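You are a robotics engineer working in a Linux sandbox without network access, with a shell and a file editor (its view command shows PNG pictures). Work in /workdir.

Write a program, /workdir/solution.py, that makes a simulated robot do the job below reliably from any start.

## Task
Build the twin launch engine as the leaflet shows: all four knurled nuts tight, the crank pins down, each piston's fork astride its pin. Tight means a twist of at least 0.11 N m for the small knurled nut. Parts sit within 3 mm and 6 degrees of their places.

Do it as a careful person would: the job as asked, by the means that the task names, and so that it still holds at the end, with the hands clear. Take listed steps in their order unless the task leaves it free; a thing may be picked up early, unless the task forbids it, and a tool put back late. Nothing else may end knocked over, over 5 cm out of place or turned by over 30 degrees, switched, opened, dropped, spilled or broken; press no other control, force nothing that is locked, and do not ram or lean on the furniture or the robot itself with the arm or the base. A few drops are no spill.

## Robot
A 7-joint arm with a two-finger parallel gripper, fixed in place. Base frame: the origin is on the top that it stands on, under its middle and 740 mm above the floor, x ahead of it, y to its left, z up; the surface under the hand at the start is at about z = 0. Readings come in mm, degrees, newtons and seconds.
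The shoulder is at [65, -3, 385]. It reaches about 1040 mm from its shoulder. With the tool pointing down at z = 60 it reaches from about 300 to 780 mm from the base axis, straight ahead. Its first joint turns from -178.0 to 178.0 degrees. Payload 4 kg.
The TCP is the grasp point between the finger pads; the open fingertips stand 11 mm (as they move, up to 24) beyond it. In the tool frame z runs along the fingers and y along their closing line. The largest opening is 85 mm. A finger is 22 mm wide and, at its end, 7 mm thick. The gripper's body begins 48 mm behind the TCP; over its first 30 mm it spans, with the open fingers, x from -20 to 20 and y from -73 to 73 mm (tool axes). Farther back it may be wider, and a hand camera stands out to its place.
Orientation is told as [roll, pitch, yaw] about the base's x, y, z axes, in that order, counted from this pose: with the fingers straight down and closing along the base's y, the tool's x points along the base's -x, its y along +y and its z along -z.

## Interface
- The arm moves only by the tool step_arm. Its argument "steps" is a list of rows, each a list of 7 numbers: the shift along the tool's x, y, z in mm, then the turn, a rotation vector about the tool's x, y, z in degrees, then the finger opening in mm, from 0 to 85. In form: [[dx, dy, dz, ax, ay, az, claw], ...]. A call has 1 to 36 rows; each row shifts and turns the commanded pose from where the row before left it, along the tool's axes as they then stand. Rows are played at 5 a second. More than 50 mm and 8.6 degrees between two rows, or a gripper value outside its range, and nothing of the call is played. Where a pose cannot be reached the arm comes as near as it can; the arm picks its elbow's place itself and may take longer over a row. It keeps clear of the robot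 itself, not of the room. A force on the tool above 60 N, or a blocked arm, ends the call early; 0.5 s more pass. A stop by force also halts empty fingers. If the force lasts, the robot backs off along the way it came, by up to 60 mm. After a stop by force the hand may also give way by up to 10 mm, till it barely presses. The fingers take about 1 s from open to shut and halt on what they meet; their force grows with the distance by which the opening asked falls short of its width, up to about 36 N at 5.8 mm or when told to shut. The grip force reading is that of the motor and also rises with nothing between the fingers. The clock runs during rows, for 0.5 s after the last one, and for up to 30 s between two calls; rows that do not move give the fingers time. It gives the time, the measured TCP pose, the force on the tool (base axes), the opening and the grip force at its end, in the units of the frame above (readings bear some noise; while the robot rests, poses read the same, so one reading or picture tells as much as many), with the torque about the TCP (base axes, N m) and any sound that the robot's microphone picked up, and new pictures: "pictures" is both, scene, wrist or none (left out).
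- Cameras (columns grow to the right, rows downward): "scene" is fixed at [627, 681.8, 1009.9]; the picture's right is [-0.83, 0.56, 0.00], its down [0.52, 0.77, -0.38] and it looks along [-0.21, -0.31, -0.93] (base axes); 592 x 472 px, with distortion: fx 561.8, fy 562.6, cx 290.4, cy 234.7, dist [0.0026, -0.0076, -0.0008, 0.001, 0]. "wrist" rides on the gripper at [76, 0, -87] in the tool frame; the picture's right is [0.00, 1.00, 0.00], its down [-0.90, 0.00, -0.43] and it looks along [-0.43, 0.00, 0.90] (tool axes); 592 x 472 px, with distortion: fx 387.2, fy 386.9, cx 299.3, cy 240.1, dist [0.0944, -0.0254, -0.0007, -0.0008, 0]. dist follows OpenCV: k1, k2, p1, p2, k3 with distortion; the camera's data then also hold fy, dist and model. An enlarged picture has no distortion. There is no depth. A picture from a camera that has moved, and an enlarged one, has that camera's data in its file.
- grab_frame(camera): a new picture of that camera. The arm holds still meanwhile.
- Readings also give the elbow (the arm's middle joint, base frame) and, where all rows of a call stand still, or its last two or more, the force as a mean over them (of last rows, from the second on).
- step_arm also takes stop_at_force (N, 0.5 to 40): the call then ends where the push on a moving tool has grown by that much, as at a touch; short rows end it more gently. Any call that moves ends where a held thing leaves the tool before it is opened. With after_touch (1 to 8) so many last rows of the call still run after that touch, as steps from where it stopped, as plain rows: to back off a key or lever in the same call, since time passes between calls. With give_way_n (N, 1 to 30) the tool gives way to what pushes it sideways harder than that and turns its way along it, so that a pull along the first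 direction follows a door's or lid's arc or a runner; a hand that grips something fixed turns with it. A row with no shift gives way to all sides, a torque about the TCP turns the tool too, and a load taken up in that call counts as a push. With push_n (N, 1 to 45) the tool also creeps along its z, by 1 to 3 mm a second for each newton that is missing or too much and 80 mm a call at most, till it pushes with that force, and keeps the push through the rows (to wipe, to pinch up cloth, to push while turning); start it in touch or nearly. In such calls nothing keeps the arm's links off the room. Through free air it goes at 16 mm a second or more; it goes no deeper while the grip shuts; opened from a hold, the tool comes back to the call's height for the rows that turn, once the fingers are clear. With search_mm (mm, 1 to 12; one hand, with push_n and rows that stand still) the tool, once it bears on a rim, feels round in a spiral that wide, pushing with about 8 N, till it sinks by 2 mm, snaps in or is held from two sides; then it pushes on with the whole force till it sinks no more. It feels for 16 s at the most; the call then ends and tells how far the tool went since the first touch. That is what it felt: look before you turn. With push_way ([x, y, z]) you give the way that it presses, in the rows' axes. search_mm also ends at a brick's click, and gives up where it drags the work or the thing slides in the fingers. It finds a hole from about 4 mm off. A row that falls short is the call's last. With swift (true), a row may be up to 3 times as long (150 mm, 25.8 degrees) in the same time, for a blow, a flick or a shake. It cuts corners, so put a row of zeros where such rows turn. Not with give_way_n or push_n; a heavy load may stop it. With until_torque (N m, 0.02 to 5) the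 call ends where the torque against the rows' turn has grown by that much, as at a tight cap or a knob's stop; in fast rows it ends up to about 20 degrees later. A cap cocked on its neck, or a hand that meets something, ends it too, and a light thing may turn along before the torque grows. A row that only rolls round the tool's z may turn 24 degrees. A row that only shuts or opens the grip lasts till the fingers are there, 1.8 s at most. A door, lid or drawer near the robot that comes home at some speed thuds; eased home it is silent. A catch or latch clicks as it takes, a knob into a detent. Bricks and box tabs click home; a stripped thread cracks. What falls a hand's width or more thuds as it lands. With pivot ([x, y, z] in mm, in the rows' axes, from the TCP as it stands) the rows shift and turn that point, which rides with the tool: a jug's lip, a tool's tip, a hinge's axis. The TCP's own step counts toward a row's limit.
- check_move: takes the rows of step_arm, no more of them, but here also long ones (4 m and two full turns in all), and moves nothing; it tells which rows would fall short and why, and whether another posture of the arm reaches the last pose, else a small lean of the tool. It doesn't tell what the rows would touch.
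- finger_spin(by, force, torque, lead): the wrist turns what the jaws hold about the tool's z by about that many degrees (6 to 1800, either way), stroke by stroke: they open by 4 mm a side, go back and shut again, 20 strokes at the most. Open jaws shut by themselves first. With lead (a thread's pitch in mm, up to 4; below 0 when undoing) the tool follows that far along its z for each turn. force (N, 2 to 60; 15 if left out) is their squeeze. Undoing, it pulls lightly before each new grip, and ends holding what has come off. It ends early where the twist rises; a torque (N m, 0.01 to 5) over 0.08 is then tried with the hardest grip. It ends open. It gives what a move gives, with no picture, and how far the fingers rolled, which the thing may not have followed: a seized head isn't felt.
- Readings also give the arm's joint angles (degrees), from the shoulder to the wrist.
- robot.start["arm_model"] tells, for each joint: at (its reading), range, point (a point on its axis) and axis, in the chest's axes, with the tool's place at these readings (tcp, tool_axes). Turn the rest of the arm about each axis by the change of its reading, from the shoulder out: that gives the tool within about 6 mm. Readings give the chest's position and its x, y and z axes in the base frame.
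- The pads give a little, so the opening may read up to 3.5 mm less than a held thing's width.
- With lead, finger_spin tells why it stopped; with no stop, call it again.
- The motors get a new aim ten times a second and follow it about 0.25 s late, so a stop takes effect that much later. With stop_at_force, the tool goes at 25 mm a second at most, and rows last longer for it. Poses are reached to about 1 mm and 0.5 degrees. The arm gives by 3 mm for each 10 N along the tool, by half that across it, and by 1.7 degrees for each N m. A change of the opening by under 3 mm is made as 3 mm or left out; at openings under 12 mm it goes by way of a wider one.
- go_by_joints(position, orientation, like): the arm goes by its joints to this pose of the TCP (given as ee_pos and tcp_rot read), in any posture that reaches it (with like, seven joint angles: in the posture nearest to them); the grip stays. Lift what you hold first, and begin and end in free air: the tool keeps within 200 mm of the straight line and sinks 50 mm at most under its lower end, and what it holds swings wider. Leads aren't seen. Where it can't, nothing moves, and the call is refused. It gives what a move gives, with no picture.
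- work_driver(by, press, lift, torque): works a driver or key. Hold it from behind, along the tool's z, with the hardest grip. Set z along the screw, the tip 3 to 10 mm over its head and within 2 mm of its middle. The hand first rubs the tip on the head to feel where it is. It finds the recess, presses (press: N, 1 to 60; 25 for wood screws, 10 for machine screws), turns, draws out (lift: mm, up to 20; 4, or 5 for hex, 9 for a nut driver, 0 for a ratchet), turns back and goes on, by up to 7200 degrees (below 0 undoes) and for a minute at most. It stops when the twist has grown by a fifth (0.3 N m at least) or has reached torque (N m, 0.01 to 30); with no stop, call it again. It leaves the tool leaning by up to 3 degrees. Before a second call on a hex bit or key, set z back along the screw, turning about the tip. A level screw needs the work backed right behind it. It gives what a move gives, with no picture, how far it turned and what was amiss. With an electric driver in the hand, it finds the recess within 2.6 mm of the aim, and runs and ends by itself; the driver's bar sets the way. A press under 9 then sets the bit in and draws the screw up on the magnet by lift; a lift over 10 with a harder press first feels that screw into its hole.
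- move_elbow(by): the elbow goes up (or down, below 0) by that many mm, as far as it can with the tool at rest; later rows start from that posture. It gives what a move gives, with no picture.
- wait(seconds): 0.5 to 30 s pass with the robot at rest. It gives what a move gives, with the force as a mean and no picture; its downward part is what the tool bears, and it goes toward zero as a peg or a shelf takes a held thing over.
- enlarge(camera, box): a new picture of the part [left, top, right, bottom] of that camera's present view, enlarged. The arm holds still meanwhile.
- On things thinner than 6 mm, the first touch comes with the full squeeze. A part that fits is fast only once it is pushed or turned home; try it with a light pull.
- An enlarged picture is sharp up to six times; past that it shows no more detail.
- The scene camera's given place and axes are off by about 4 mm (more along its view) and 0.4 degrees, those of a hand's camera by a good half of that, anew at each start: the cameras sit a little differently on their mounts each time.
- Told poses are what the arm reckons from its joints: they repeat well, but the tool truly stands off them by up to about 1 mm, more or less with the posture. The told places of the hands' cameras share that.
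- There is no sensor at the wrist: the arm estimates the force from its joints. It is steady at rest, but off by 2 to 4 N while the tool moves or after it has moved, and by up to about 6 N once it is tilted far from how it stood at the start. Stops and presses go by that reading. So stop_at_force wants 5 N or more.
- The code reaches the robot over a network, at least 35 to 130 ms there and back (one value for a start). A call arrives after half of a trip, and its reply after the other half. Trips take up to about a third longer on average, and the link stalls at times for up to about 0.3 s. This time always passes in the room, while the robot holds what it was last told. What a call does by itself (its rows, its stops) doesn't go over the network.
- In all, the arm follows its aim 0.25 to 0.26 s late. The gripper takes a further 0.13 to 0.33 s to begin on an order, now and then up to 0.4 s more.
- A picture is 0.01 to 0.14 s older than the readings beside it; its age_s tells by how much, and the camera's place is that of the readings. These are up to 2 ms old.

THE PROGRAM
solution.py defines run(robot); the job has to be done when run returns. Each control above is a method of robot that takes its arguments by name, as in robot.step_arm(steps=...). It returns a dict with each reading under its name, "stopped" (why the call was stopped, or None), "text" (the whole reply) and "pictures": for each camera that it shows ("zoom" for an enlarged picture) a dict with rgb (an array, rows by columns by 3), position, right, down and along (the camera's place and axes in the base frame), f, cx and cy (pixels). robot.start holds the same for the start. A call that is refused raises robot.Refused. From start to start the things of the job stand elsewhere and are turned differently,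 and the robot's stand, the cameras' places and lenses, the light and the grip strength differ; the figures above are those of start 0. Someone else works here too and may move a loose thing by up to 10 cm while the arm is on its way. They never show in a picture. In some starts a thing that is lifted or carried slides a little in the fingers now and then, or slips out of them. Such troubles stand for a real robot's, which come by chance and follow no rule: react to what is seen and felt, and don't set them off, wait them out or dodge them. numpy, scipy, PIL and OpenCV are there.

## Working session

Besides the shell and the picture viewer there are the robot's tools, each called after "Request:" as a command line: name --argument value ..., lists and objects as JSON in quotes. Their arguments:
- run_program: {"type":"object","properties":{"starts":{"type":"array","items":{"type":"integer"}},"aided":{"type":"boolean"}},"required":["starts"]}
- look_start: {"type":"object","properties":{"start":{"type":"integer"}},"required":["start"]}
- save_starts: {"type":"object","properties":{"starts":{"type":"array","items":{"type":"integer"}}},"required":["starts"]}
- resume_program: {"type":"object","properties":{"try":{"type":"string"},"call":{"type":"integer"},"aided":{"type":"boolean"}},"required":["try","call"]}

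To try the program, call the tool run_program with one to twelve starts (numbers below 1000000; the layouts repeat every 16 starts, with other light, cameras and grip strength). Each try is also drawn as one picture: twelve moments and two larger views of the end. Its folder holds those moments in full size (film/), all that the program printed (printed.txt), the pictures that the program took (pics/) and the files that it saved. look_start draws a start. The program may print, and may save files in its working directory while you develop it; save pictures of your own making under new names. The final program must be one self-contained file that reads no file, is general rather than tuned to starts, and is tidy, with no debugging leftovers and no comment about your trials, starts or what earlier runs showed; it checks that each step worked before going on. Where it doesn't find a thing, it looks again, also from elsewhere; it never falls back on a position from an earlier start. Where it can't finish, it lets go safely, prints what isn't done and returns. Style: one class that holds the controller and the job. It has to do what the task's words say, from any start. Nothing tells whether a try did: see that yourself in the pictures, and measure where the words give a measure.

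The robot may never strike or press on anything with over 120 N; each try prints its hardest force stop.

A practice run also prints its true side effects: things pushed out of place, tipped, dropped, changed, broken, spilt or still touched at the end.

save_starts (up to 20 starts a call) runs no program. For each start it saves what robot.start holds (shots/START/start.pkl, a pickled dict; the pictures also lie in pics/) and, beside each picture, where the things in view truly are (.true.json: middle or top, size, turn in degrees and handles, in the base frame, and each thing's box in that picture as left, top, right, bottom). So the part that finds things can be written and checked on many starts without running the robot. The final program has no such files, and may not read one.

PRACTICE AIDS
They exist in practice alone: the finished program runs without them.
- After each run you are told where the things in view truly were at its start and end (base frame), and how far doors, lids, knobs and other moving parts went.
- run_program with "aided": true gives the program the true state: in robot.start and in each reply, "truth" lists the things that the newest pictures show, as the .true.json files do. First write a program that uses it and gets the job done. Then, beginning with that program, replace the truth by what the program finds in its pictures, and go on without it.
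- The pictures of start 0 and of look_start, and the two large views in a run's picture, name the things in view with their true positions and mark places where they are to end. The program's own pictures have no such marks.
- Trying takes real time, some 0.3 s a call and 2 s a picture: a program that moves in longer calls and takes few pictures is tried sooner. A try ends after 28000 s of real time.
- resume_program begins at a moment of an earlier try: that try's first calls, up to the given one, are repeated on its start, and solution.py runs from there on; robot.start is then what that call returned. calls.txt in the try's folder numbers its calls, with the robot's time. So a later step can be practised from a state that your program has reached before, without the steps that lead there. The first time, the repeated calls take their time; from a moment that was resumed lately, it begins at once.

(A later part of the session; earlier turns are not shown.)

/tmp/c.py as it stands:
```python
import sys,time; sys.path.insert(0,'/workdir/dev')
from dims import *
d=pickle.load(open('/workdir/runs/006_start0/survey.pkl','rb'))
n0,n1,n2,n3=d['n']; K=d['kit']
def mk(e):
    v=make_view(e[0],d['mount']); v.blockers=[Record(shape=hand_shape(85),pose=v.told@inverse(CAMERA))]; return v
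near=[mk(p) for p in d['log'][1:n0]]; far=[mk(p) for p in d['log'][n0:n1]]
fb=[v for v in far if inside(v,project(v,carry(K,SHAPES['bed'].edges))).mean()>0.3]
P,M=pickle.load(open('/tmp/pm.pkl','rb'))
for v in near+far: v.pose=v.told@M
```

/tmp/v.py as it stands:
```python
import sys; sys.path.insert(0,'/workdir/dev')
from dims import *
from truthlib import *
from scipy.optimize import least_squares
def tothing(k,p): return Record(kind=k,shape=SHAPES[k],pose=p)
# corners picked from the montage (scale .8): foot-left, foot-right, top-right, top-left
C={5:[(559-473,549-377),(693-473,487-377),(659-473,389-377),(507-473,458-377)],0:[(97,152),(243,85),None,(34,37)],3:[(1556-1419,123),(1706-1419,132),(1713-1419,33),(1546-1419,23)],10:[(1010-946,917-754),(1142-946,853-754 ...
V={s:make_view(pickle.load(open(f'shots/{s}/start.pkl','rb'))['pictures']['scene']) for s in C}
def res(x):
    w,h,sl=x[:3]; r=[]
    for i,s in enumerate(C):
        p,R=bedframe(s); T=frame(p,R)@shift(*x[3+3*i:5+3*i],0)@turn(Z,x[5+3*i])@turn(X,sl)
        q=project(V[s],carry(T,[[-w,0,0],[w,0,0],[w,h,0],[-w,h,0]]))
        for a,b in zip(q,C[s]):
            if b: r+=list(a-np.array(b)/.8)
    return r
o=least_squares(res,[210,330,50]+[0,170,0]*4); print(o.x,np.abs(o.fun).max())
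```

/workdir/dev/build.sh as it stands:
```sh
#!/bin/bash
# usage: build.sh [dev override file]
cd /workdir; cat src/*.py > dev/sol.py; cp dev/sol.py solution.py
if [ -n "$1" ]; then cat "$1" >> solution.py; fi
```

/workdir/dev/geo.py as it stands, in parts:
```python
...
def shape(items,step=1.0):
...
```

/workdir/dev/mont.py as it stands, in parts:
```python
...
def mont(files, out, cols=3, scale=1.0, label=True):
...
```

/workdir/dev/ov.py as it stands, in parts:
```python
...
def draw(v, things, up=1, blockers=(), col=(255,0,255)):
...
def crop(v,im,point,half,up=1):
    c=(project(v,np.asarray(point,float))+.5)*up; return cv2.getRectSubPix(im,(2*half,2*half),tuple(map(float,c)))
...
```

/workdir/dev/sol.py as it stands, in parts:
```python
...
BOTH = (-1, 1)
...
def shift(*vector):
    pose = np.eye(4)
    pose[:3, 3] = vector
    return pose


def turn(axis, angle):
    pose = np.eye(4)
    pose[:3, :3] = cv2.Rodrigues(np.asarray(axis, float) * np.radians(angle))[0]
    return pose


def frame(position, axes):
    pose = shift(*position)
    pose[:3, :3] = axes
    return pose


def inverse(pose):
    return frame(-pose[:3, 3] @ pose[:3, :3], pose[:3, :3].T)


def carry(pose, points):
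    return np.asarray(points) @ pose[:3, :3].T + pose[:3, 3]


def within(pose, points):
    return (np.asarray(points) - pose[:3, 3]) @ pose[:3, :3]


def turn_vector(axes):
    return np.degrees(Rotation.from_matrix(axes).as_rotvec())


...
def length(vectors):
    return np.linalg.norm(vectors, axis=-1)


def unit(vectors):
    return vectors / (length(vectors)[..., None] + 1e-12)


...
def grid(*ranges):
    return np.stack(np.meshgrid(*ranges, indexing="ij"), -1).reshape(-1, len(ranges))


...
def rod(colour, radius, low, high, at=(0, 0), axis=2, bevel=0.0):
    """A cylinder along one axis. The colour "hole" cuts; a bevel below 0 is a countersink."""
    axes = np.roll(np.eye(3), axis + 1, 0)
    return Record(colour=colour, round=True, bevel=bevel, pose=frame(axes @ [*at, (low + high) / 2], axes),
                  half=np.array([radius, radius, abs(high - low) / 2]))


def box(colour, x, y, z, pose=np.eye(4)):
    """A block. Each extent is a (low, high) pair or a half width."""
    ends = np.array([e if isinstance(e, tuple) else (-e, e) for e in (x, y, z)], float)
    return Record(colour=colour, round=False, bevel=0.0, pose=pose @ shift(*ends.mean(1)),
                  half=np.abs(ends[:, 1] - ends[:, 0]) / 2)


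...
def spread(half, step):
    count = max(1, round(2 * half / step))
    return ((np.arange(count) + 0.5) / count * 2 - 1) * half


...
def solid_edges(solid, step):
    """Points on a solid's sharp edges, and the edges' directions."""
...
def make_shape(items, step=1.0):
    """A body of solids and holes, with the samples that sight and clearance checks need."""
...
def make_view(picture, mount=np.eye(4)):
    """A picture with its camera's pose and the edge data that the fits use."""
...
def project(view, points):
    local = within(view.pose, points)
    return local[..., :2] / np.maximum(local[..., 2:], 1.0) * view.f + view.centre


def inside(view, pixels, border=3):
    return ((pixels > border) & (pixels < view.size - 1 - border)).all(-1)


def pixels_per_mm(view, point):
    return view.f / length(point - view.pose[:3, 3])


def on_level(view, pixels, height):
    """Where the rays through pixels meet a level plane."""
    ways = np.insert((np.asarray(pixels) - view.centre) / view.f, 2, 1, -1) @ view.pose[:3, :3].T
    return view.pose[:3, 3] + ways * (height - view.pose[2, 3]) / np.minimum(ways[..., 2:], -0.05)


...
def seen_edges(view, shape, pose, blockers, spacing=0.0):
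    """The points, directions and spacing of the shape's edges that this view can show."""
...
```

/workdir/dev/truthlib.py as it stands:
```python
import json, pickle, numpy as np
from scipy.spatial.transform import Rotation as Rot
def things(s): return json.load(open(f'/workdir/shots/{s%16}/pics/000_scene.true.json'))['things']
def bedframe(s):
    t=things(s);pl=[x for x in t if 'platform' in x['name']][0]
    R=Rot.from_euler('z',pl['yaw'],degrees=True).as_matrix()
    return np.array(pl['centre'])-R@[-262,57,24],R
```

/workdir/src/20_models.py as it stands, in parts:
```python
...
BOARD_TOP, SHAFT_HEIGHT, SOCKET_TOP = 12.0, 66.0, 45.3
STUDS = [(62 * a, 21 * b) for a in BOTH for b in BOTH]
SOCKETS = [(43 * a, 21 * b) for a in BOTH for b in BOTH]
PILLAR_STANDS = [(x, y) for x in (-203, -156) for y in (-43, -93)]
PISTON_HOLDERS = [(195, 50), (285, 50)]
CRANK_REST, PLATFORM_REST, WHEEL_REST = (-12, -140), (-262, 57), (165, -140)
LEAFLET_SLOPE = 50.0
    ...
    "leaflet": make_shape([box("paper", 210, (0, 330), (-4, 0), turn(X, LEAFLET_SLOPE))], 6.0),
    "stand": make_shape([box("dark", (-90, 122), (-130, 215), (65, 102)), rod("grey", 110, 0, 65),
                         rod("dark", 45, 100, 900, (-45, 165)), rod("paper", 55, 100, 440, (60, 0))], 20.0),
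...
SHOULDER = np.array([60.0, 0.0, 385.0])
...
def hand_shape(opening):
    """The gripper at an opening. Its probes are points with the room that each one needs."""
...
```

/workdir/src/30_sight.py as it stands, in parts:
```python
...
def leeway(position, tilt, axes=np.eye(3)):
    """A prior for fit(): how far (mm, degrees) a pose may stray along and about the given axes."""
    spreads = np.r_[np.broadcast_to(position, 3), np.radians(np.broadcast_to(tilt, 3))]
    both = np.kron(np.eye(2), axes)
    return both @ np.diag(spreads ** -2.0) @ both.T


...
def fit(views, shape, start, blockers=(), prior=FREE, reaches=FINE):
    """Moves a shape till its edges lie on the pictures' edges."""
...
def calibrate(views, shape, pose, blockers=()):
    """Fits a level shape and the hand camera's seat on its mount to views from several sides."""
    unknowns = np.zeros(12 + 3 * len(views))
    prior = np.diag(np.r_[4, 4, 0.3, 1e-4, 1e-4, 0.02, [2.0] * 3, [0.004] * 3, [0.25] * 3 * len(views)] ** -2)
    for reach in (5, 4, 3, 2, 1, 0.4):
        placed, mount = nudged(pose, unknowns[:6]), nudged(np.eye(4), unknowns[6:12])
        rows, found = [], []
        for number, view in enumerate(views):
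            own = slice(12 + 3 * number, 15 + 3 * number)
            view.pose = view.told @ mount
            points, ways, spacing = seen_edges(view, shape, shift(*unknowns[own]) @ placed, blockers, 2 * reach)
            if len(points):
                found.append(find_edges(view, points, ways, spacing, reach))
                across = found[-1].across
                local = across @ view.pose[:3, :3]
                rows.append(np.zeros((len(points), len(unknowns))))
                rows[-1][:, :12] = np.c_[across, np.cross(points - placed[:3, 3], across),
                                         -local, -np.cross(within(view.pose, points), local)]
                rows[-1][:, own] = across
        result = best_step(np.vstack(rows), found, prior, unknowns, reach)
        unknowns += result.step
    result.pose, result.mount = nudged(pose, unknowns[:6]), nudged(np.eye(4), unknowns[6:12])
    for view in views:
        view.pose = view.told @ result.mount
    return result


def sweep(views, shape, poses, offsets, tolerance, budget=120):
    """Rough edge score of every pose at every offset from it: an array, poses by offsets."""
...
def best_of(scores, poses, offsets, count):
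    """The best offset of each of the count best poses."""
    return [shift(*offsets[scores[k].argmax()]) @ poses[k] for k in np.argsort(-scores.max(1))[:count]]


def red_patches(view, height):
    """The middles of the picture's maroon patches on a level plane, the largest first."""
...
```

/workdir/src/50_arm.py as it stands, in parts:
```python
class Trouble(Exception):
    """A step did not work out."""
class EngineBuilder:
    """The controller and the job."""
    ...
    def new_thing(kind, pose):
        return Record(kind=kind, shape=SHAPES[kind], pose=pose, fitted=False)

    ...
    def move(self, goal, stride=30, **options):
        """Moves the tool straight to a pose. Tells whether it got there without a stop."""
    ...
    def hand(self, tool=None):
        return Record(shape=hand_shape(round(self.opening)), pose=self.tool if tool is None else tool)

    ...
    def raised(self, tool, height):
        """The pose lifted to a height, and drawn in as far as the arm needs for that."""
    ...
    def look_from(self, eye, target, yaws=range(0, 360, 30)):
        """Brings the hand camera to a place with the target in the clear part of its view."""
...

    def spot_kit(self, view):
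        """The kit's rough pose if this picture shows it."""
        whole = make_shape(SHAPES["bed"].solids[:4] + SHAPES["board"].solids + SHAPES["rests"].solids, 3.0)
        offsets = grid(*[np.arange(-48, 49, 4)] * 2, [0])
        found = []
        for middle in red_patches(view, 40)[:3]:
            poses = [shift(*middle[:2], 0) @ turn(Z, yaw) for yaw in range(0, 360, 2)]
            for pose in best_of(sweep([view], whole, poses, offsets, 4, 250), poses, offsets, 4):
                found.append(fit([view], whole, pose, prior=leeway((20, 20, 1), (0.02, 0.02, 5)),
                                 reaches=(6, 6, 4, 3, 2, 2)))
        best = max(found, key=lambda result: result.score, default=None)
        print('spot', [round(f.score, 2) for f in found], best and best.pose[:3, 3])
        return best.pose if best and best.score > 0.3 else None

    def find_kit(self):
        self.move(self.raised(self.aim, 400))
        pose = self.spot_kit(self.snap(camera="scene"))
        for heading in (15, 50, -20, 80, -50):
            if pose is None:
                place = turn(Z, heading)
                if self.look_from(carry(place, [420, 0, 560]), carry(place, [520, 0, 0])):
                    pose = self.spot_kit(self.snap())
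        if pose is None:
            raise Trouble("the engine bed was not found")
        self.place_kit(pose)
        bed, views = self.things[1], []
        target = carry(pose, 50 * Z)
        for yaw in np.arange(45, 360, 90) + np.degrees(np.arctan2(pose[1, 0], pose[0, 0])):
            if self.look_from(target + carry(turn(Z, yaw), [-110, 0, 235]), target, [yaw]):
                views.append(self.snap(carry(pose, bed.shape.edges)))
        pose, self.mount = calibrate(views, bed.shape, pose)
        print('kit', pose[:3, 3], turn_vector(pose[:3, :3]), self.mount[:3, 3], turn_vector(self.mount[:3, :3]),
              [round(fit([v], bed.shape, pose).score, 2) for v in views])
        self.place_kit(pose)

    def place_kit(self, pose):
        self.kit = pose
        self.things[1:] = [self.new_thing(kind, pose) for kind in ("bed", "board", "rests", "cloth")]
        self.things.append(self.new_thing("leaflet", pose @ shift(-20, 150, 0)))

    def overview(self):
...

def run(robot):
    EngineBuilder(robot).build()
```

```bash
cd /workdir; python - <<'EOF'
s=open('src/20_models.py').read()
a=s.index('CRANK_REST, PLATFORM'); b=s.index('    "stand":')
s=s[:a]+'''CRANK_REST, PLATFORM_REST, WHEEL_REST = (-12, -140), (-262, 57), (170, -140)
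LEAFLET_SLOPE = turn(X, 57)

SHAPES = {
    "bed": make_shape(
        [box("grey", 114.8, 59.8, (12, 26)), box("red", 77, 35.7, (26, 36))]
        + [box("red", (54.1 * a, 69.9 * a), 29.9, (36, SHAFT_HEIGHT)) for a in BOTH]
        + [rod("hole", 5.2, 54 * a, 70 * a, (0, SHAFT_HEIGHT), axis=0) for a in BOTH]
        + [rod("steel", 2.5, SHAFT_HEIGHT, 88.7, at, bevel=1.2) for at in STUDS]
        + [rod("red", 7.87, 36, SOCKET_TOP, at) for at in SOCKETS]
        + [rod("hole", 3.7, 36, SOCKET_TOP, at, bevel=-1.15) for at in SOCKETS]
        + [rod("steel", 2.3, 36, 39, (22 * a, 30 * b)) for a in BOTH for b in BOTH], 1.5),
    "board": make_shape([box("wood", 370, (-190, 120), (0, BOARD_TOP))], 6.0),
    "rests": make_shape(
        [rod("block", 11.7, 12, 21.3, at) for at in PILLAR_STANDS]
        + [rod("hole", 3.8, 12, 21.3, at) for at in PILLAR_STANDS]
        + [box("block", 12.7, 17.3, (12, 32.2), shift(*at, 0)) for at in PISTON_HOLDERS]
        + [box("hole", 3.8, 9.4, (12, 32.2), shift(*at, 0)) for at in PISTON_HOLDERS]
        + [box("block", (56 * a, 68 * a), 14, (12, 34), shift(*CRANK_REST, 0)) for a in BOTH]
        + [rod("hole", 5.2, 56 * a + CRANK_REST[0], 68 * a + CRANK_REST[0], (CRANK_REST[1], 34), axis=0)
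           for a in BOTH]
        + [box("block", (46.3 * a, 53.5 * a), 34, (12, 19), shift(*PLATFORM_REST, 0)) for a in BOTH]
        + [box("block", 13.2, (22.5 * a, 30.2 * a), (12, 18), shift(*WHEEL_REST, 0)) for a in BOTH]
        + [box("block", (11.7 * a, 15.7 * a), 14, (12, 23), shift(*WHEEL_REST, 0)) for a in BOTH], 2.0),
    "leaflet": make_shape([box("paper", 213, (0, 300), (-5, 0), LEAFLET_SLOPE)], 6.0),
'''+s[b:]
open('src/20_models.py','w').write(s)
EOF
cat > src/35_search.py <<'EOF'


# ---------------------------------------------------------------- searching

CELL = 2.0
AREA = np.arange(-600, 601, CELL), np.arange(-250, 351, CELL)


def colours_at(view, points):
    """The picture's colours at points in space, and which of the points are in it."""
    pixels = project(view, points)
    at = np.clip(np.round(pixels), 0, view.size - 1).astype(int)
    return view.rgb[at[..., 1], at[..., 0]].astype(np.float32) + 4, inside(view, pixels)


def is_mat(colours):
    return colours[..., 1] > 1.13 * colours[..., 0]


def find_leaflet(views, kit):
    """The leaflet's pose: the one that has the mat just outside its border, and not inside."""
    borders = [carry(LEAFLET_SLOPE, np.vstack([grid(spread(200, 25), [-gap], [0]),
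                                               grid([-213 - gap, 213 + gap], np.arange(10, 200, 20), [0])]))
               for gap in (8, -8)]
    best = np.array([0, 220, 0])
    for reach, step in (((180, 90, 36), (9, 6, 2)), ((10, 8, 3), (2, 2, 0.5))):
        trials = best + grid(*[np.arange(-r, r + 0.1, s) for r, s in zip(reach, step)])
        axes = Rotation.from_euler("z", trials[:, 2:], degrees=True).as_matrix().transpose(0, 2, 1)
        outer, inner = (carry(kit, border @ axes + trials[:, None] * (1, 1, 0)) for border in borders)
        score = 0
        for view in views:
            (outside, shown), (paper, also) = colours_at(view, outer), colours_at(view, inner)
            score += ((1.0 * is_mat(outside) - is_mat(paper)) * (shown & also)).sum(1)
        best = trials[score >= score.max() - 1].mean(0)
    return kit @ shift(*best[:2], 0) @ turn(Z, best[2])


def find_cloth(view, kit):
    """The outline of the yellow cloth in the kit's frame, as a low block, or None."""
    colours, shown = colours_at(view, carry(kit, grid(*AREA, [4])))
    red, green, blue = colours.T
    yellow = (shown & (blue < 0.5 * green) & (green > 0.7 * red) & (green < 1.1 * red)).reshape(len(AREA[0]), -1)
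    labels, count = ndimage.label(ndimage.binary_opening(ndimage.binary_closing(yellow, iterations=3), iterations=9))
    if not count:
        return None
    cells = grid(*AREA)[labels.ravel() == 1 + np.bincount(labels.ravel())[1:].argmax()]
    middle, size, angle = cv2.minAreaRect(cells.astype(np.float32))
    return make_shape([box("cloth", size[0] / 2 - 14, size[1] / 2 - 14, (0, 20), shift(*middle, 0) @ turn(Z, angle))], 8)


def loose_edges(view, things):
    """The picture's strong edges that belong to none of the known things, and where they hide it."""
    edges = np.uint8(length(view.tensor) > max(0.5, 5 * view.noise) ** 2)
    cover = np.zeros_like(edges)
    for thing in [*things, *view.blockers]:
        for solid in thing.shape.solids:
            points = carry(thing.pose, solid_edges(solid, solid.half[:2].max() / 8)[0])
            points = points[within(view.pose, points)[:, 2] > 10]
            if len(points):
                hull = cv2.convexHull(np.clip(project(view, points), -9000, 9000).astype(np.int32))
                scale = min(view.f / length(points - view.pose[:3, 3]).min(), 3)
                margin = {"cloth": 26, "paper": 9, "dark": 9}.get(solid.colour, 2.2)
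                canvas, paint = (edges, 0) if solid.colour in ("wood", "grey", "red") and thing.fixed else (cover, 1)
                cv2.polylines(canvas, [hull], True, paint, int(2 * margin * scale) + 1)
                if paint:
                    cv2.fillConvexPoly(cover, hull, 1)
    return edges * (1 - cover), cover


def clutter(views, things, kit):
    """For each cell of the work area, how many unexplained edges all views show there."""
    cells = carry(kit, grid(*AREA, [18]))
    least, seen = np.ones(len(cells)), np.zeros(len(cells), int)
    for view in views:
        edges, cover = loose_edges(view, things)
        pixels = project(view, cells)
        shown = np.flatnonzero(inside(view, pixels))
        if len(shown):
            column, row = pixels[shown].astype(int).T
            blur = 3.5 * pixels_per_mm(view, cells[shown].mean(0))
            density, clear = (cv2.GaussianBlur(np.float32(layer), (0, 0), blur)[row, column]
                              for layer in (edges, 1 - cover))
            shown, density = shown[clear > 0.6], density[clear > 0.6] * blur / 8
            least[shown] = np.minimum(least[shown], density)
            seen[shown] += 1
    return (least * (seen > 0)).reshape(len(AREA[0]), -1)
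EOF
dev/build.sh
cat /tmp/c.py > /tmp/v.py; cat >> /tmp/v.py <<'EOF'
from truthlib import *
ims=[]
for s in range(16):
    st=pickle.load(open(f'shots/{s}/start.pkl','rb')); v=make_view(st['pictures']['scene']); p,R=bedframe(s); K=frame(p,R)
    t=time.time(); L=find_leaflet([v],K); c=find_cloth(v,K)
    ims.append(draw(v,[thing('leaflet',L)]+([Record(shape=c,pose=K)] if c else []),1,col=(255,0,0)))
print(time.time()-t)
mont(ims,'/tmp/a.png',4,0.8)
EOF
python /tmp/v.py
```

```text
0.6625123023986816
```

View /tmp/a.png

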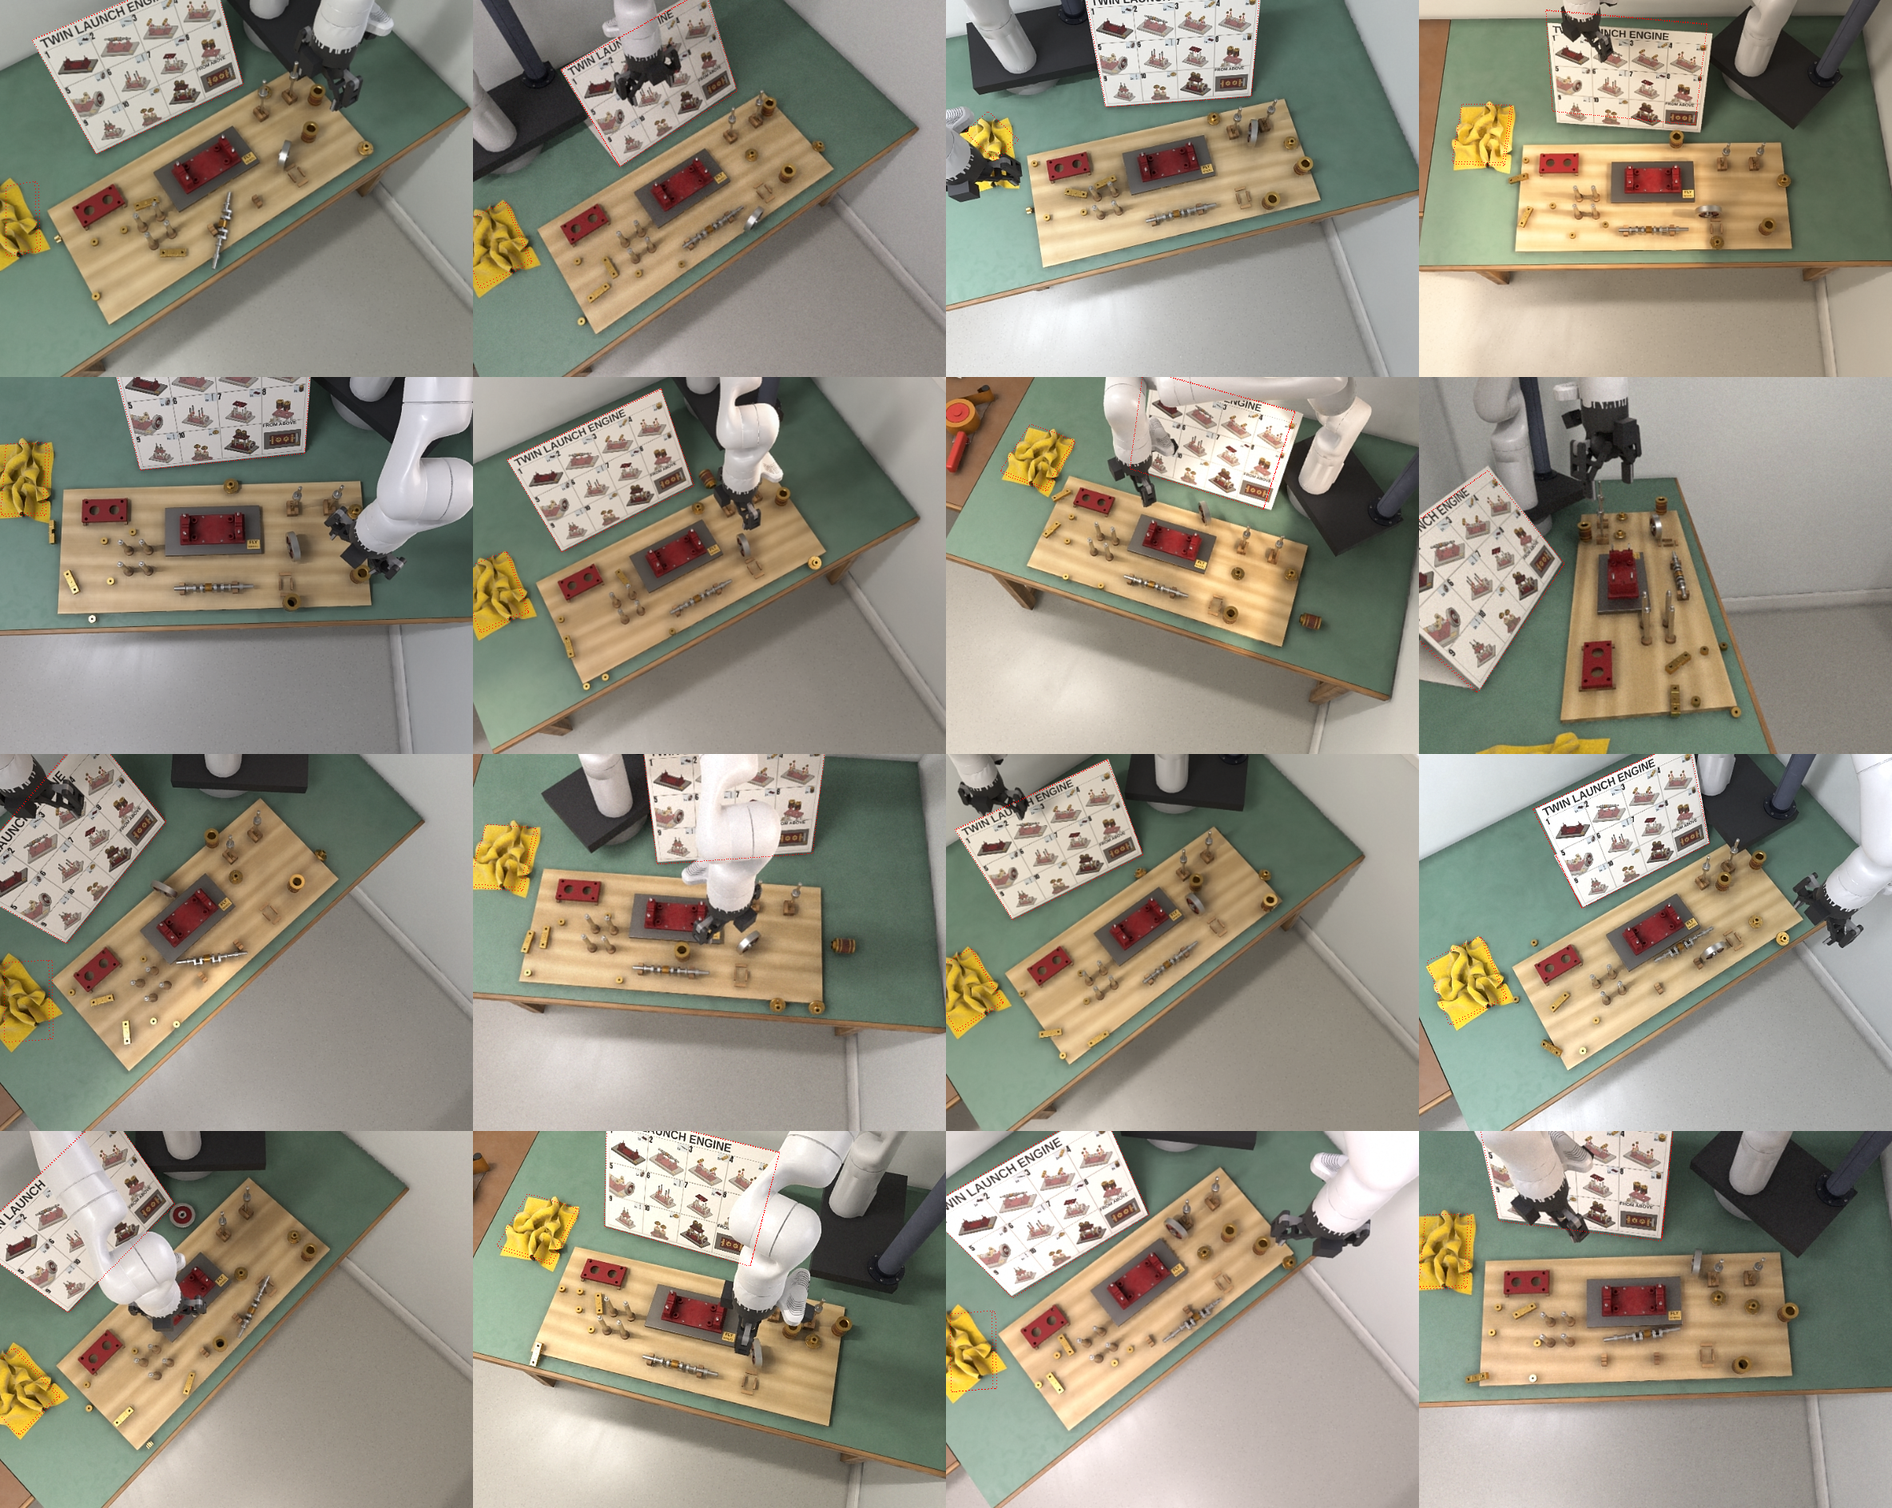

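```bash
cd /workdir; python - <<'EOF'
s=open('src/35_search.py').read()
a=s.index("def is_mat("); b=s.index("def find_leaflet(")
s=s[:a]+s[b:]
s=s.replace("""            score += ((1.0 * is_mat(outside) - is_mat(paper)) * (shown & also)).sum(1)
""","""            contrast = np.log(paper / outside)
            greener = np.minimum(contrast[..., 0] - contrast[..., 1], contrast[..., 0] / 2)
            score += (np.clip(greener / 0.1, -1, 1) * (shown & also)).sum(1)
""").replace("the one that has the mat just outside its border, and not inside","the one with paper just inside its border and the green mat outside")
a=s.index("def find_cloth("); b=s.index("def loose_edges(")
s=s[:a]+'''def cloth_mask(view):
    """The picture's wide yellow areas."""
    red, green, blue = np.moveaxis(cv2.blur(view.rgb, (3, 3)) + 4.0, 2, 0)
    yellow = np.uint8((blue < 0.5 * green) & (green > 0.74 * red) & (green < 1.1 * red))
    scale = view.f / view.pose[2, 3]
    core = cv2.distanceTransform(yellow, cv2.DIST_L2, 3) > 24 * scale
    return cv2.distanceTransform(np.uint8(~core), cv2.DIST_L2, 3) < 28 * scale


def find_cloth(views, kit):
    """A low block over the cloth's folds, in the kit's frame, or None."""
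    points = np.vstack([on_level(view, np.argwhere(cloth_mask(view))[::50, ::-1], 5) for view in views])
    if len(points) < 20:
        return None
    low, high = np.percentile(within(kit, points), (2, 98), axis=0)
    return make_shape([box("cloth", (low[0], high[0]), (low[1], high[1]), (0, 20))], 8.0)


'''+s[b:]
a=s.index("def loose_edges("); b=s.index("def clutter(")
s=s[:a]+'''def loose_edges(view, things):
    """The picture's strong edges that belong to none of the known things, and where these hide it."""
    edges = np.uint8(length(view.tensor) > max(0.5, 5 * view.noise) ** 2)
    cover = np.uint8(cloth_mask(view))
    for thing in [*things, *view.blockers]:
        scale = min(pixels_per_mm(view, carry(thing.pose, thing.shape.middle)), view.f / view.pose[2, 3] * 1.3)
        if thing.kind in ("board", "bed"):
            for pixel in project(view, seen_edges(view, thing.shape, thing.pose, ())[0]).astype(int):
                cv2.circle(edges, pixel, int(2.5 * scale + 1), 0, -1)
        elif thing.kind != "cloth":
            for solid in thing.shape.solids:
                points = carry(thing.pose, solid_edges(solid, solid.half[:2].max() / 3)[0])
                points = points[within(view.pose, points)[:, 2] > 10]
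                if len(points):
                    hull = cv2.convexHull(np.clip(project(view, points), -9000, 9000).astype(np.int32))
                    margin = 2.2 if thing.kind not in ("hand", "leaflet", "stand") else 8
                    cv2.polylines(cover, [hull], True, 1, int(2 * margin * scale) + 1)
                    cv2.fillConvexPoly(cover, hull, 1)
    return edges * (1 - cover), cover


'''+s[b:]
open('src/35_search.py','w').write(s)
s=open('src/20_models.py').read()
s=s.replace('''(0, BOARD_TOP))], 6.0)''','''(0, BOARD_TOP))], 2.0)''')
s=s.replace('''box("red", 77, 35.7, (26, 36))]''','''box("red", 77, 35.7, (26, 36)),
         box("label", (82.3, 112.5), (-57, -27), (25.9, 26.05))]''')
open('src/20_models.py','w').write(s)
EOF
dev/build.sh
sed -i 's/Record(shape=hand_shape(85)/Record(kind="hand",shape=hand_shape(85)/' /tmp/c.py
cat /tmp/c.py > /tmp/v.py; cat >> /tmp/v.py <<'EOF'
from truthlib import *
for s in range(16):
    st=pickle.load(open(f'shots/{s}/start.pkl','rb')); v=make_view(st['pictures']['scene']); p,R=bedframe(s); K=frame(p,R)
    L=inverse(K)@find_leaflet([v],K); c=find_cloth([v],K); print(s,L[:2,3],turn_vector(L[:3,:3])[2].round(1),c and (c.edges.min(0)[:2],c.edges.max(0)[:2]))
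sc=make_view(d['log'][n1][0]); L=find_leaflet([sc],P)
T=[thing(k,P) for k in ('bed','board','rests')]+[thing('stand',np.eye(4)),thing('leaflet',L)]
T+=[thing('pillar',P@shift(*a,60.5)) for a in PILLAR_STANDS]+[thing('piston',P@shift(*a,12.5)) for a in PISTON_HOLDERS]+[thing('platform',P@shift(-262,57,24))]
t=time.time(); C=clutter(far,T,P); print(time.time()-t)
im=cv2.applyColorMap(np.uint8(np.clip(C.T[::-1]*255/0.5,0,255)),cv2.COLORMAP_TURBO)[...,::-1]
a=cv2.resize(im,None,fx=3,fy=3,interpolation=cv2.INTER_NEAREST)
b=np.hstack([crop(near[k],draw(near[k],[thing('bed',P)],2,col=(0,0,255)),carry(P,(97,-42,26)),150,2) for k in (0,1,2)])
a[:300,:900]=b
cv2.imwrite('/tmp/a.png',a[...,::-1])
EOF
python /tmp/v.py
```

```text
0 [  7.77 179.18] -4.6 (array([-505.39,   48.64]), array([-401.62,  208.96]))
1 [104.57 179.71] 2.8 (array([-557.86,   61.31]), array([-410.13,  244.42]))
2 [ 75.92 199.01] -8.8 None
3 [-68.21 195.47] -4.4 (array([-573.72,   79.25]), array([-418.24,  267.09]))
4 [ 32.26 201.19] 4.4 (array([-534.08,   62.83]), array([-404.28,  233.5 ]))
5 [-65.89 176.57] 1.2 (array([-561.26,   49.27]), array([-413.63,  235.02]))
6 [ 36.77 195.08] -1.2 (array([-556.94,   47.3 ]), array([-407.23,  236.57]))
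7 [-73.11 217.56] -15.8 (array([-423.14,   83.27]), array([-390.51,  122.27]))
8 [-84.48 211.36] 10.6 (array([-534.24,   53.31]), array([-420.23,  240.73]))
9 [142.41 204.76] 9.4 None
10 [-64.21 228.21] -8.9 (array([-564.34,   64.85]), array([-410.72,  252.19]))
11 [ 83.32 159.47] -2.4 (array([-563.84,   38.22]), array([-410.79,  226.19]))
12 [-33.33 213.  ] 2.7 (array([-557.53,   46.19]), array([-400.94,  226.41]))
13 [-113.72  188.79] -2.8 None
14 [-83.52 156.2 ] -5.9 (array([-459.76,  143.93]), array([-410.56,  232.89]))
15 [-141.89  202.22] -8.5 (array([-547.62,  134.61]), array([-411.77,  246.41]))
1.0038464069366455
```

View /tmp/a.png

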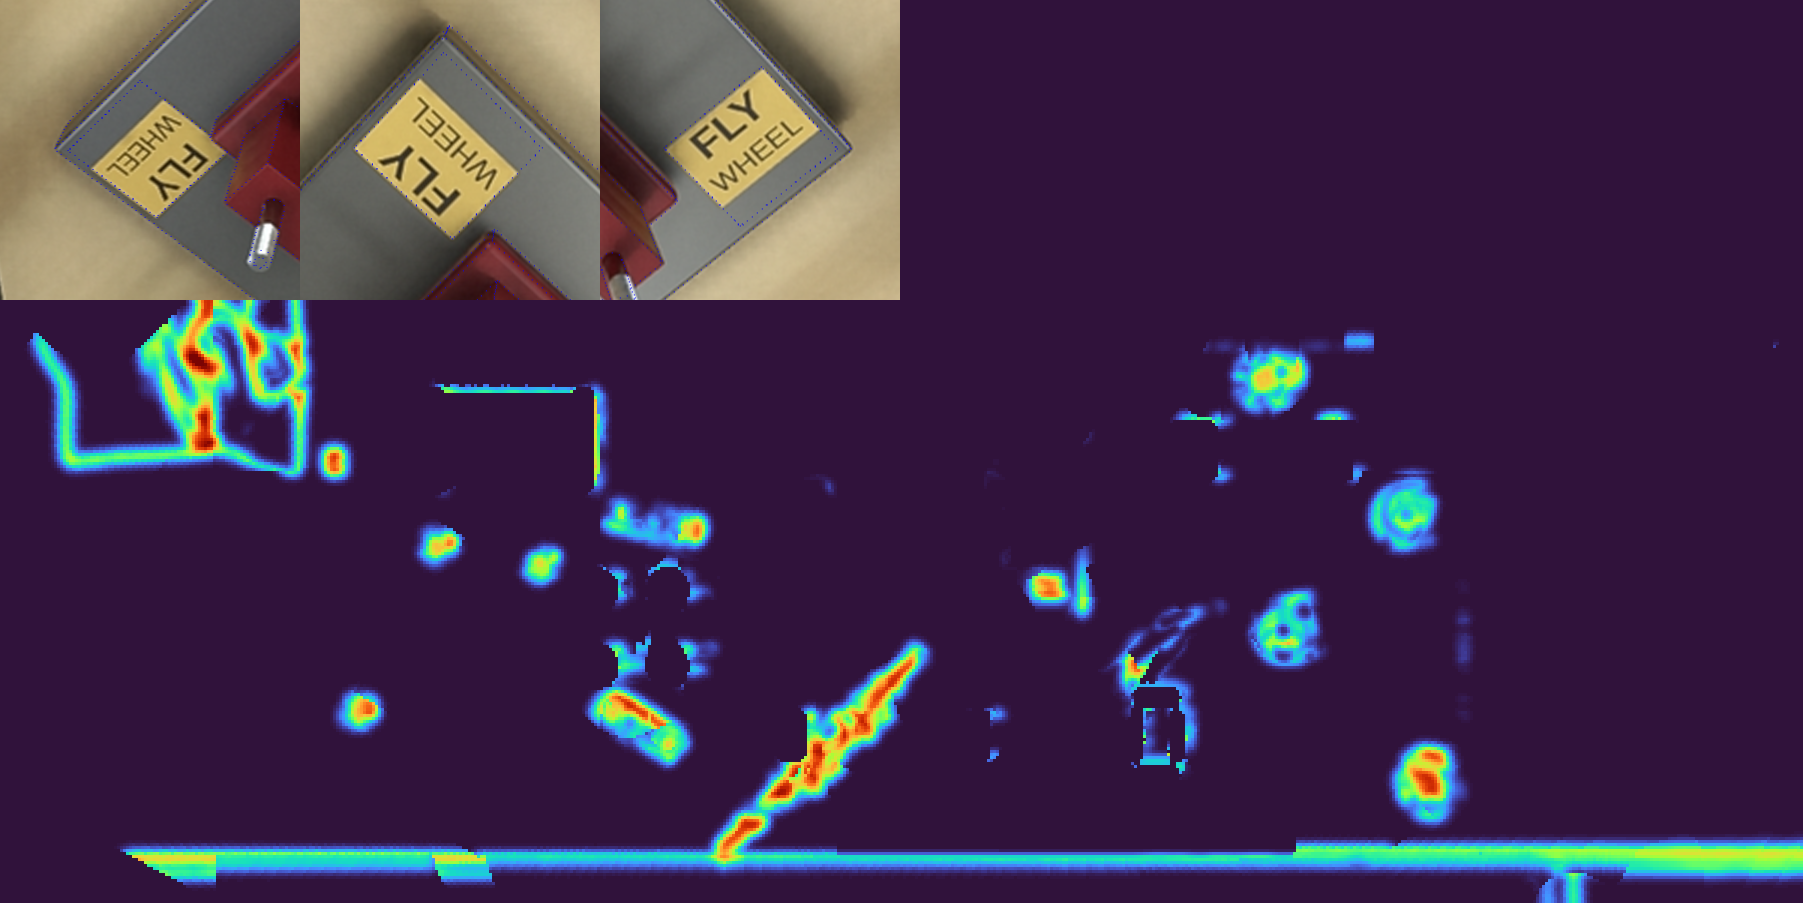

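```bash
cd /workdir; python - <<'EOF'
s=open('src/35_search.py').read()
a=s.index("def cloth_mask("); b=s.index("def find_cloth(")
s=s[:a]+'''def cloth_mask(view):
    """The picture's wide yellow areas."""
    red, green, blue = np.moveaxis(cv2.blur(view.rgb, (3, 3)) + 4.0, 2, 0)
    yellow = (blue < 0.56 * green) & (green > 0.62 * red) & (green < 1.15 * red)
    scale = view.f / view.pose[2, 3]
    labels, _ = ndimage.label(cv2.distanceTransform(np.uint8(yellow), cv2.DIST_L2, 3) > 7 * scale)
    areas = np.bincount(labels.ravel()) / scale ** 2
    cloth = (labels > 0) & (areas[labels] > 3500)
    return cv2.distanceTransform(np.uint8(~cloth), cv2.DIST_L2, 3) < 11 * scale


'''+s[b:]
s=s.replace("(2, 98)","(6, 94)")
s=s.replace("""    least, seen = np.ones(len(cells)), np.zeros(len(cells), int)""","""    least, total, seen = np.ones(len(cells)), np.zeros(len(cells)), np.zeros(len(cells))""")
s=s.replace("""            seen[shown] += 1
    return (least * (seen > 0)).reshape(len(AREA[0]), -1)""","""            total[shown] += density
            seen[shown] += 1
    found = np.sqrt(least * total / np.maximum(seen, 1)).reshape(len(AREA[0]), -1)
    return found - ndimage.grey_opening(found, (int(220 / CELL), 1))""")
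open('src/35_search.py','w').write(s)
s=open('src/20_models.py').read()
s=s.replace('(82.3, 112.5), (-57, -27)','(82.3, 108), (-51, -27)')
open('src/20_models.py','w').write(s)
s=open('src/30_sight.py').read()
s=s.replace("[0.25] * 3 * len(views)","[0.4] * 3 * len(views)")
open('src/30_sight.py','w').write(s)
s=open('src/50_arm.py').read()
s=s.replace("return Record(shape=hand_shape(round(self.opening))",'return Record(kind="hand", shape=hand_shape(round(self.opening))')
a=s.index("    def spot_kit("); b=s.index("def run(robot)")
s=s[:a]+'''    def spot_kit(self, view):
        """The kit's rough pose if this picture shows it."""
        whole = make_shape(SHAPES["bed"].solids[:5] + SHAPES["board"].solids + SHAPES["rests"].solids, 3.0)
        offsets = grid(*[np.arange(-48, 49, 4)] * 2, [0])
        found = []
        for middle in red_patches(view, 40)[:3]:
            poses = [shift(*middle[:2], 0) @ turn(Z, yaw) for yaw in range(0, 360, 2)]
            for pose in best_of(sweep([view], whole, poses, offsets, 4, 250), poses, offsets, 4):
                found.append(fit([view], whole, pose, prior=leeway((20, 20, 1), (0.02, 0.02, 5)), reaches=(8, 5, 3)))
        best = max(found, key=lambda result: result.score, default=None)
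        print('spot', np.round([f.score for f in found], 2), best and best.pose[:3, 3])
        return best.pose if best and best.score > 0.25 else None

    def find_kit(self):
        self.move(self.raised(self.aim, 400))
        scene = [self.snap(camera="scene")]
        pose = self.spot_kit(scene[0])
        for heading in (15, 50, -20, 80, -50):
            if pose is None:
                place = turn(Z, heading)
                if self.look_from(carry(place, [420, 0, 560]), carry(place, [520, 0, 0])):
                    pose = self.spot_kit(self.snap())
        if pose is None:
            raise Trouble("the engine bed was not found")
        self.place_kit(pose, scene)
        bed, views = SHAPES["bed"], []
        target = carry(pose, 50 * Z)
        for yaw, height in zip(np.arange(0, 360, 60), (225, 340) * 3):
            if self.look_from(target + carry(turn(Z, yaw), [-0.4 * height, 0, height]), target, [yaw]):
                views.append(self.snap(carry(pose, bed.edges)))
        found = calibrate(views, bed, pose)
        self.mount = found.mount
        print('kit', found.score, found.pose[:3, 3], turn_vector(found.pose[:3, :3]), self.mount[:3, 3],
              turn_vector(self.mount[:3, :3]), np.round([fit([v], bed, found.pose).score for v in views], 2))
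        self.place_kit(found.pose, scene + [self.snap(camera="scene")])

    def place_kit(self, pose, views):
        """Enters the kit, with its tall parts in their holders till they have been seen."""
        self.kit = pose
        self.things[1:] = [self.new_thing(kind, pose) for kind in ("bed", "board", "rests")]
        self.things.append(self.new_thing("leaflet", find_leaflet(views, pose)))
        self.things += [self.new_thing(kind, pose @ shift(*at)) for kind, at in STOWED]

    def overview(self):
        """Pictures that show every place of the work area from at least two sides."""
        views, stations = [], np.arange(-380, 381, 190)
        for side, stations in ((70, stations), (-130, stations[::-1])):
            for station in stations:
                target = carry(self.kit, [station, -10, 0])
                wanted = carry(self.kit, [station, side, 450])
                inward = unit((SHOULDER - wanted) * (1, 1, 0))
                if any(self.look_from(wanted + drawn * inward, target) for drawn in (0, 50, -50, 100, 160)):
                    views += [self.snap(carry(self.kit, grid([station - 115, station + 115], across, [0, 40])))
                              for across in ([-240, 0], [-10, 230])]
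        return views


'''+s[b:]
open('src/50_arm.py','w').write(s)
s=open('src/20_models.py').read()
s=s.replace("LEAFLET_SLOPE = turn","""STOWED = ([("pillar", (*at, 60.5)) for at in PILLAR_STANDS] + [("piston", (*at, 12.5)) for at in PISTON_HOLDERS]
          + [("platform", (*PLATFORM_REST, 24))])
LEAFLET_SLOPE = turn""")
open('src/20_models.py','w').write(s)
EOF
cat > dev/ex3.py <<'EOF'


def run(robot):
    import pickle, time
    np.set_printoptions(precision=2, suppress=True, linewidth=200)
    b = EngineBuilder(robot); log = []
    snap = b.snap
    def snap2(*a, **k):
        v = snap(*a, **k); log.append((dict(rgb=cv2.imencode('.png', v.rgb)[1], position=v.told[:3, 3], right=v.told[:3, 0], down=v.told[:3, 1], along=v.told[:3, 2], f=v.f, cx=v.centre[0], cy=v.centre[1]), b.aim, b.tool, b.joints)); return v
    b.snap = snap2
    t = time.time()
    b.find_kit(); n0 = len(log)
    vs = b.overview(); n1 = len(log)
    print('views', n0, len(vs), round(time.time() - t))
    b.snap(camera='scene')
    pickle.dump(dict(log=log, n=(n0, n1), kit=b.kit, mount=b.mount, things=[(t.kind, t.pose) for t in b.things]), open('survey.pkl', 'wb'))
EOF
dev/build.sh dev/ex3.py; python -c "import solution"; df -h /workdir | tail -1
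```

```text
/dev/vda        252G  1.6G   80G   2% /
```

Request:
run_program --starts '[7,12]'

```text
start 7: the program ran to its end; ended at 66 s after 46 calls; force stops 0; side effects: none; picture: runs/008_start7/film.png
truly, at the start (base frame, mm): bright twin crank middle [554.0, 96.0, 30.0], turned 135.0 degrees; brass bearing keep middle [763.0, -196.0, 18.0], turned 38.0 degrees; brass bearing keep middle [716.0, -124.0, 18.0], turned 172.0 degrees; maroon disc wheel middle [382.0, 217.0, 48.0], turned 57.0 degrees; turned pillar middle [665.0, -81.0, 61.0], turned 135.0 degrees; turned pillar middle [630.0, -117.0, 61.0], turned 135.0 degrees; turned pillar middle [632.0, -48.0, 61.0], turned 135.0 degrees; turned pillar middle [597.0, -83.0, 61.0], turned 135.0 degrees; maroon cylinder platform middle [601.0, -229.0, 24.0], turned 135.0 degrees; lagged cylinder middle [236.0, 76.0, 38.0], turned -148.0 degrees; fork-ended piston middle [283.0, 99.0, 87.0], turned 135.0 degrees; brass gland head middle [301.0, 152.0, 23.0], turned -21.0 degrees; lagged cylinder middle [303.0, 343.0, 38.0], turned -94.0 degrees; fork-ended piston middle [219.0, 163.0, 87.0], turned 135.0 degrees; brass gland head middle [231.0, 236.0, 23.0], turned 80.0 degrees; small knurled nut middle [739.0, -66.0, 18.0], turned 159.0 degrees
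truly, at the end (base frame, mm): bright twin crank middle [554.0, 96.0, 30.0], turned 135.0 degrees; brass bearing keep middle [763.0, -196.0, 18.0], turned 38.0 degrees; brass bearing keep middle [716.0, -124.0, 18.0], turned 172.0 degrees; maroon disc wheel middle [382.0, 217.0, 48.0], turned 57.0 degrees; turned pillar middle [665.0, -81.0, 61.0], turned 135.0 degrees; turned pillar middle [630.0, -117.0, 61.0], turned 135.0 degrees; turned pillar middle [632.0, -48.0, 61.0], turned 135.0 degrees; turned pillar middle [597.0, -83.0, 61.0], turned 135.0 degrees; maroon cylinder platform middle [601.0, -229.0, 24.0], turned 135.0 degrees; lagged cylinder middle [236.0, 76.0, 38.0], turned -148.0 degrees; fork-ended piston middle [283.0, 99.0, 87.0], turned 135.0 degrees; brass gland head middle [301.0, 152.0, 23.0], turned -21.0 degrees; lagged cylinder middle [303.0, 343.0, 38.0], turned -94.0 degrees; fork-ended piston middle [219.0, 163.0, 87.0], turned 135.0 degrees; brass gland head middle [231.0, 236.0, 23.0], turned 80.0 degrees; small knurled nut middle [739.0, -66.0, 18.0], turned 159.0 degrees
spot [0.5  0.5  0.5  0.5  0.14 0.14 0.14 0.11] [452.32  -3.92   0.81]
kit 0.45799396121459574 [455.11  -3.11   0.76] [  0.08  -0.01 134.94] [ 1.    0.91 -2.3 ] [-0.15 -0.28 -0.12] [0.43 0.45 0.5  0.46 0.5  0.48]
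views 8 20 34

start 12: the program ran to its end; ended at 80 s after 46 calls; force stops 0; side effects: none; picture: runs/008_start12/film.png
truly, at the start (base frame, mm): bright twin crank middle [489.0, 177.0, 25.0], turned 153.0 degrees; brass bearing keep middle [767.0, -165.0, 18.0], turned 43.0 degrees; brass bearing keep middle [686.0, 3.0, 18.0], turned 71.0 degrees; maroon disc wheel middle [222.0, -15.0, 11.0], turned -110.0 degrees; turned pillar middle [665.0, -81.0, 61.0], turned 135.0 degrees; turned pillar middle [630.0, -116.0, 61.0], turned 135.0 degrees; turned pillar middle [632.0, -48.0, 61.0], turned 135.0 degrees; turned pillar middle [597.0, -83.0, 61.0], turned 135.0 degrees; maroon cylinder platform middle [601.0, -229.0, 24.0], turned 135.0 degrees; lagged cylinder middle [588.0, 86.0, 38.0], turned 63.0 degrees; fork-ended piston middle [283.0, 99.0, 87.0], turned 135.0 degrees; brass gland head middle [396.0, 144.0, 23.0], turned -44.0 degrees; lagged cylinder middle [347.0, 328.0, 38.0], turned 70.0 degrees; fork-ended piston middle [219.0, 163.0, 87.0], turned 135.0 degrees; brass gland head middle [294.0, 293.0, 23.0], turned -147.0 degrees; small knurled nut middle [745.0, -258.0, 6.0], turned 169.0 degrees
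truly, at the end (base frame, mm): bright twin crank middle [489.0, 177.0, 25.0], turned 153.0 degrees; brass bearing keep middle [767.0, -165.0, 18.0], turned 43.0 degrees; brass bearing keep middle [686.0, 3.0, 18.0], turned 71.0 degrees; maroon disc wheel middle [222.0, -15.0, 11.0], turned -110.0 degrees; turned pillar middle [665.0, -81.0, 61.0], turned 135.0 degrees; turned pillar middle [630.0, -116.0, 61.0], turned 135.0 degrees; turned pillar middle [632.0, -48.0, 61.0], turned 135.0 degrees; turned pillar middle [597.0, -83.0, 61.0], turned 135.0 degrees; maroon cylinder platform middle [601.0, -229.0, 24.0], turned 135.0 degrees; lagged cylinder middle [588.0, 86.0, 38.0], turned 63.0 degrees; fork-ended piston middle [283.0, 99.0, 87.0], turned 135.0 degrees; brass gland head middle [396.0, 144.0, 23.0], turned -44.0 degrees; lagged cylinder middle [347.0, 328.0, 38.0], turned 70.0 degrees; fork-ended piston middle [219.0, 163.0, 87.0], turned 135.0 degrees; brass gland head middle [294.0, 293.0, 23.0], turned -147.0 degrees; small knurled nut middle [745.0, -258.0, 6.0], turned 169.0 degrees
spot [0.53 0.53 0.53 0.53 0.23 0.23 0.23 0.11] [458.     4.75   3.43]
kit 0.34761292493574025 [456.06  -0.96   3.26] [  0.11  -0.04 134.93] [-1.18  0.72 -7.36] [-0.04 -0.08  0.13] [0.24 0.48 0.49 0.54 0.29 0.18]
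views 8 20 38
```

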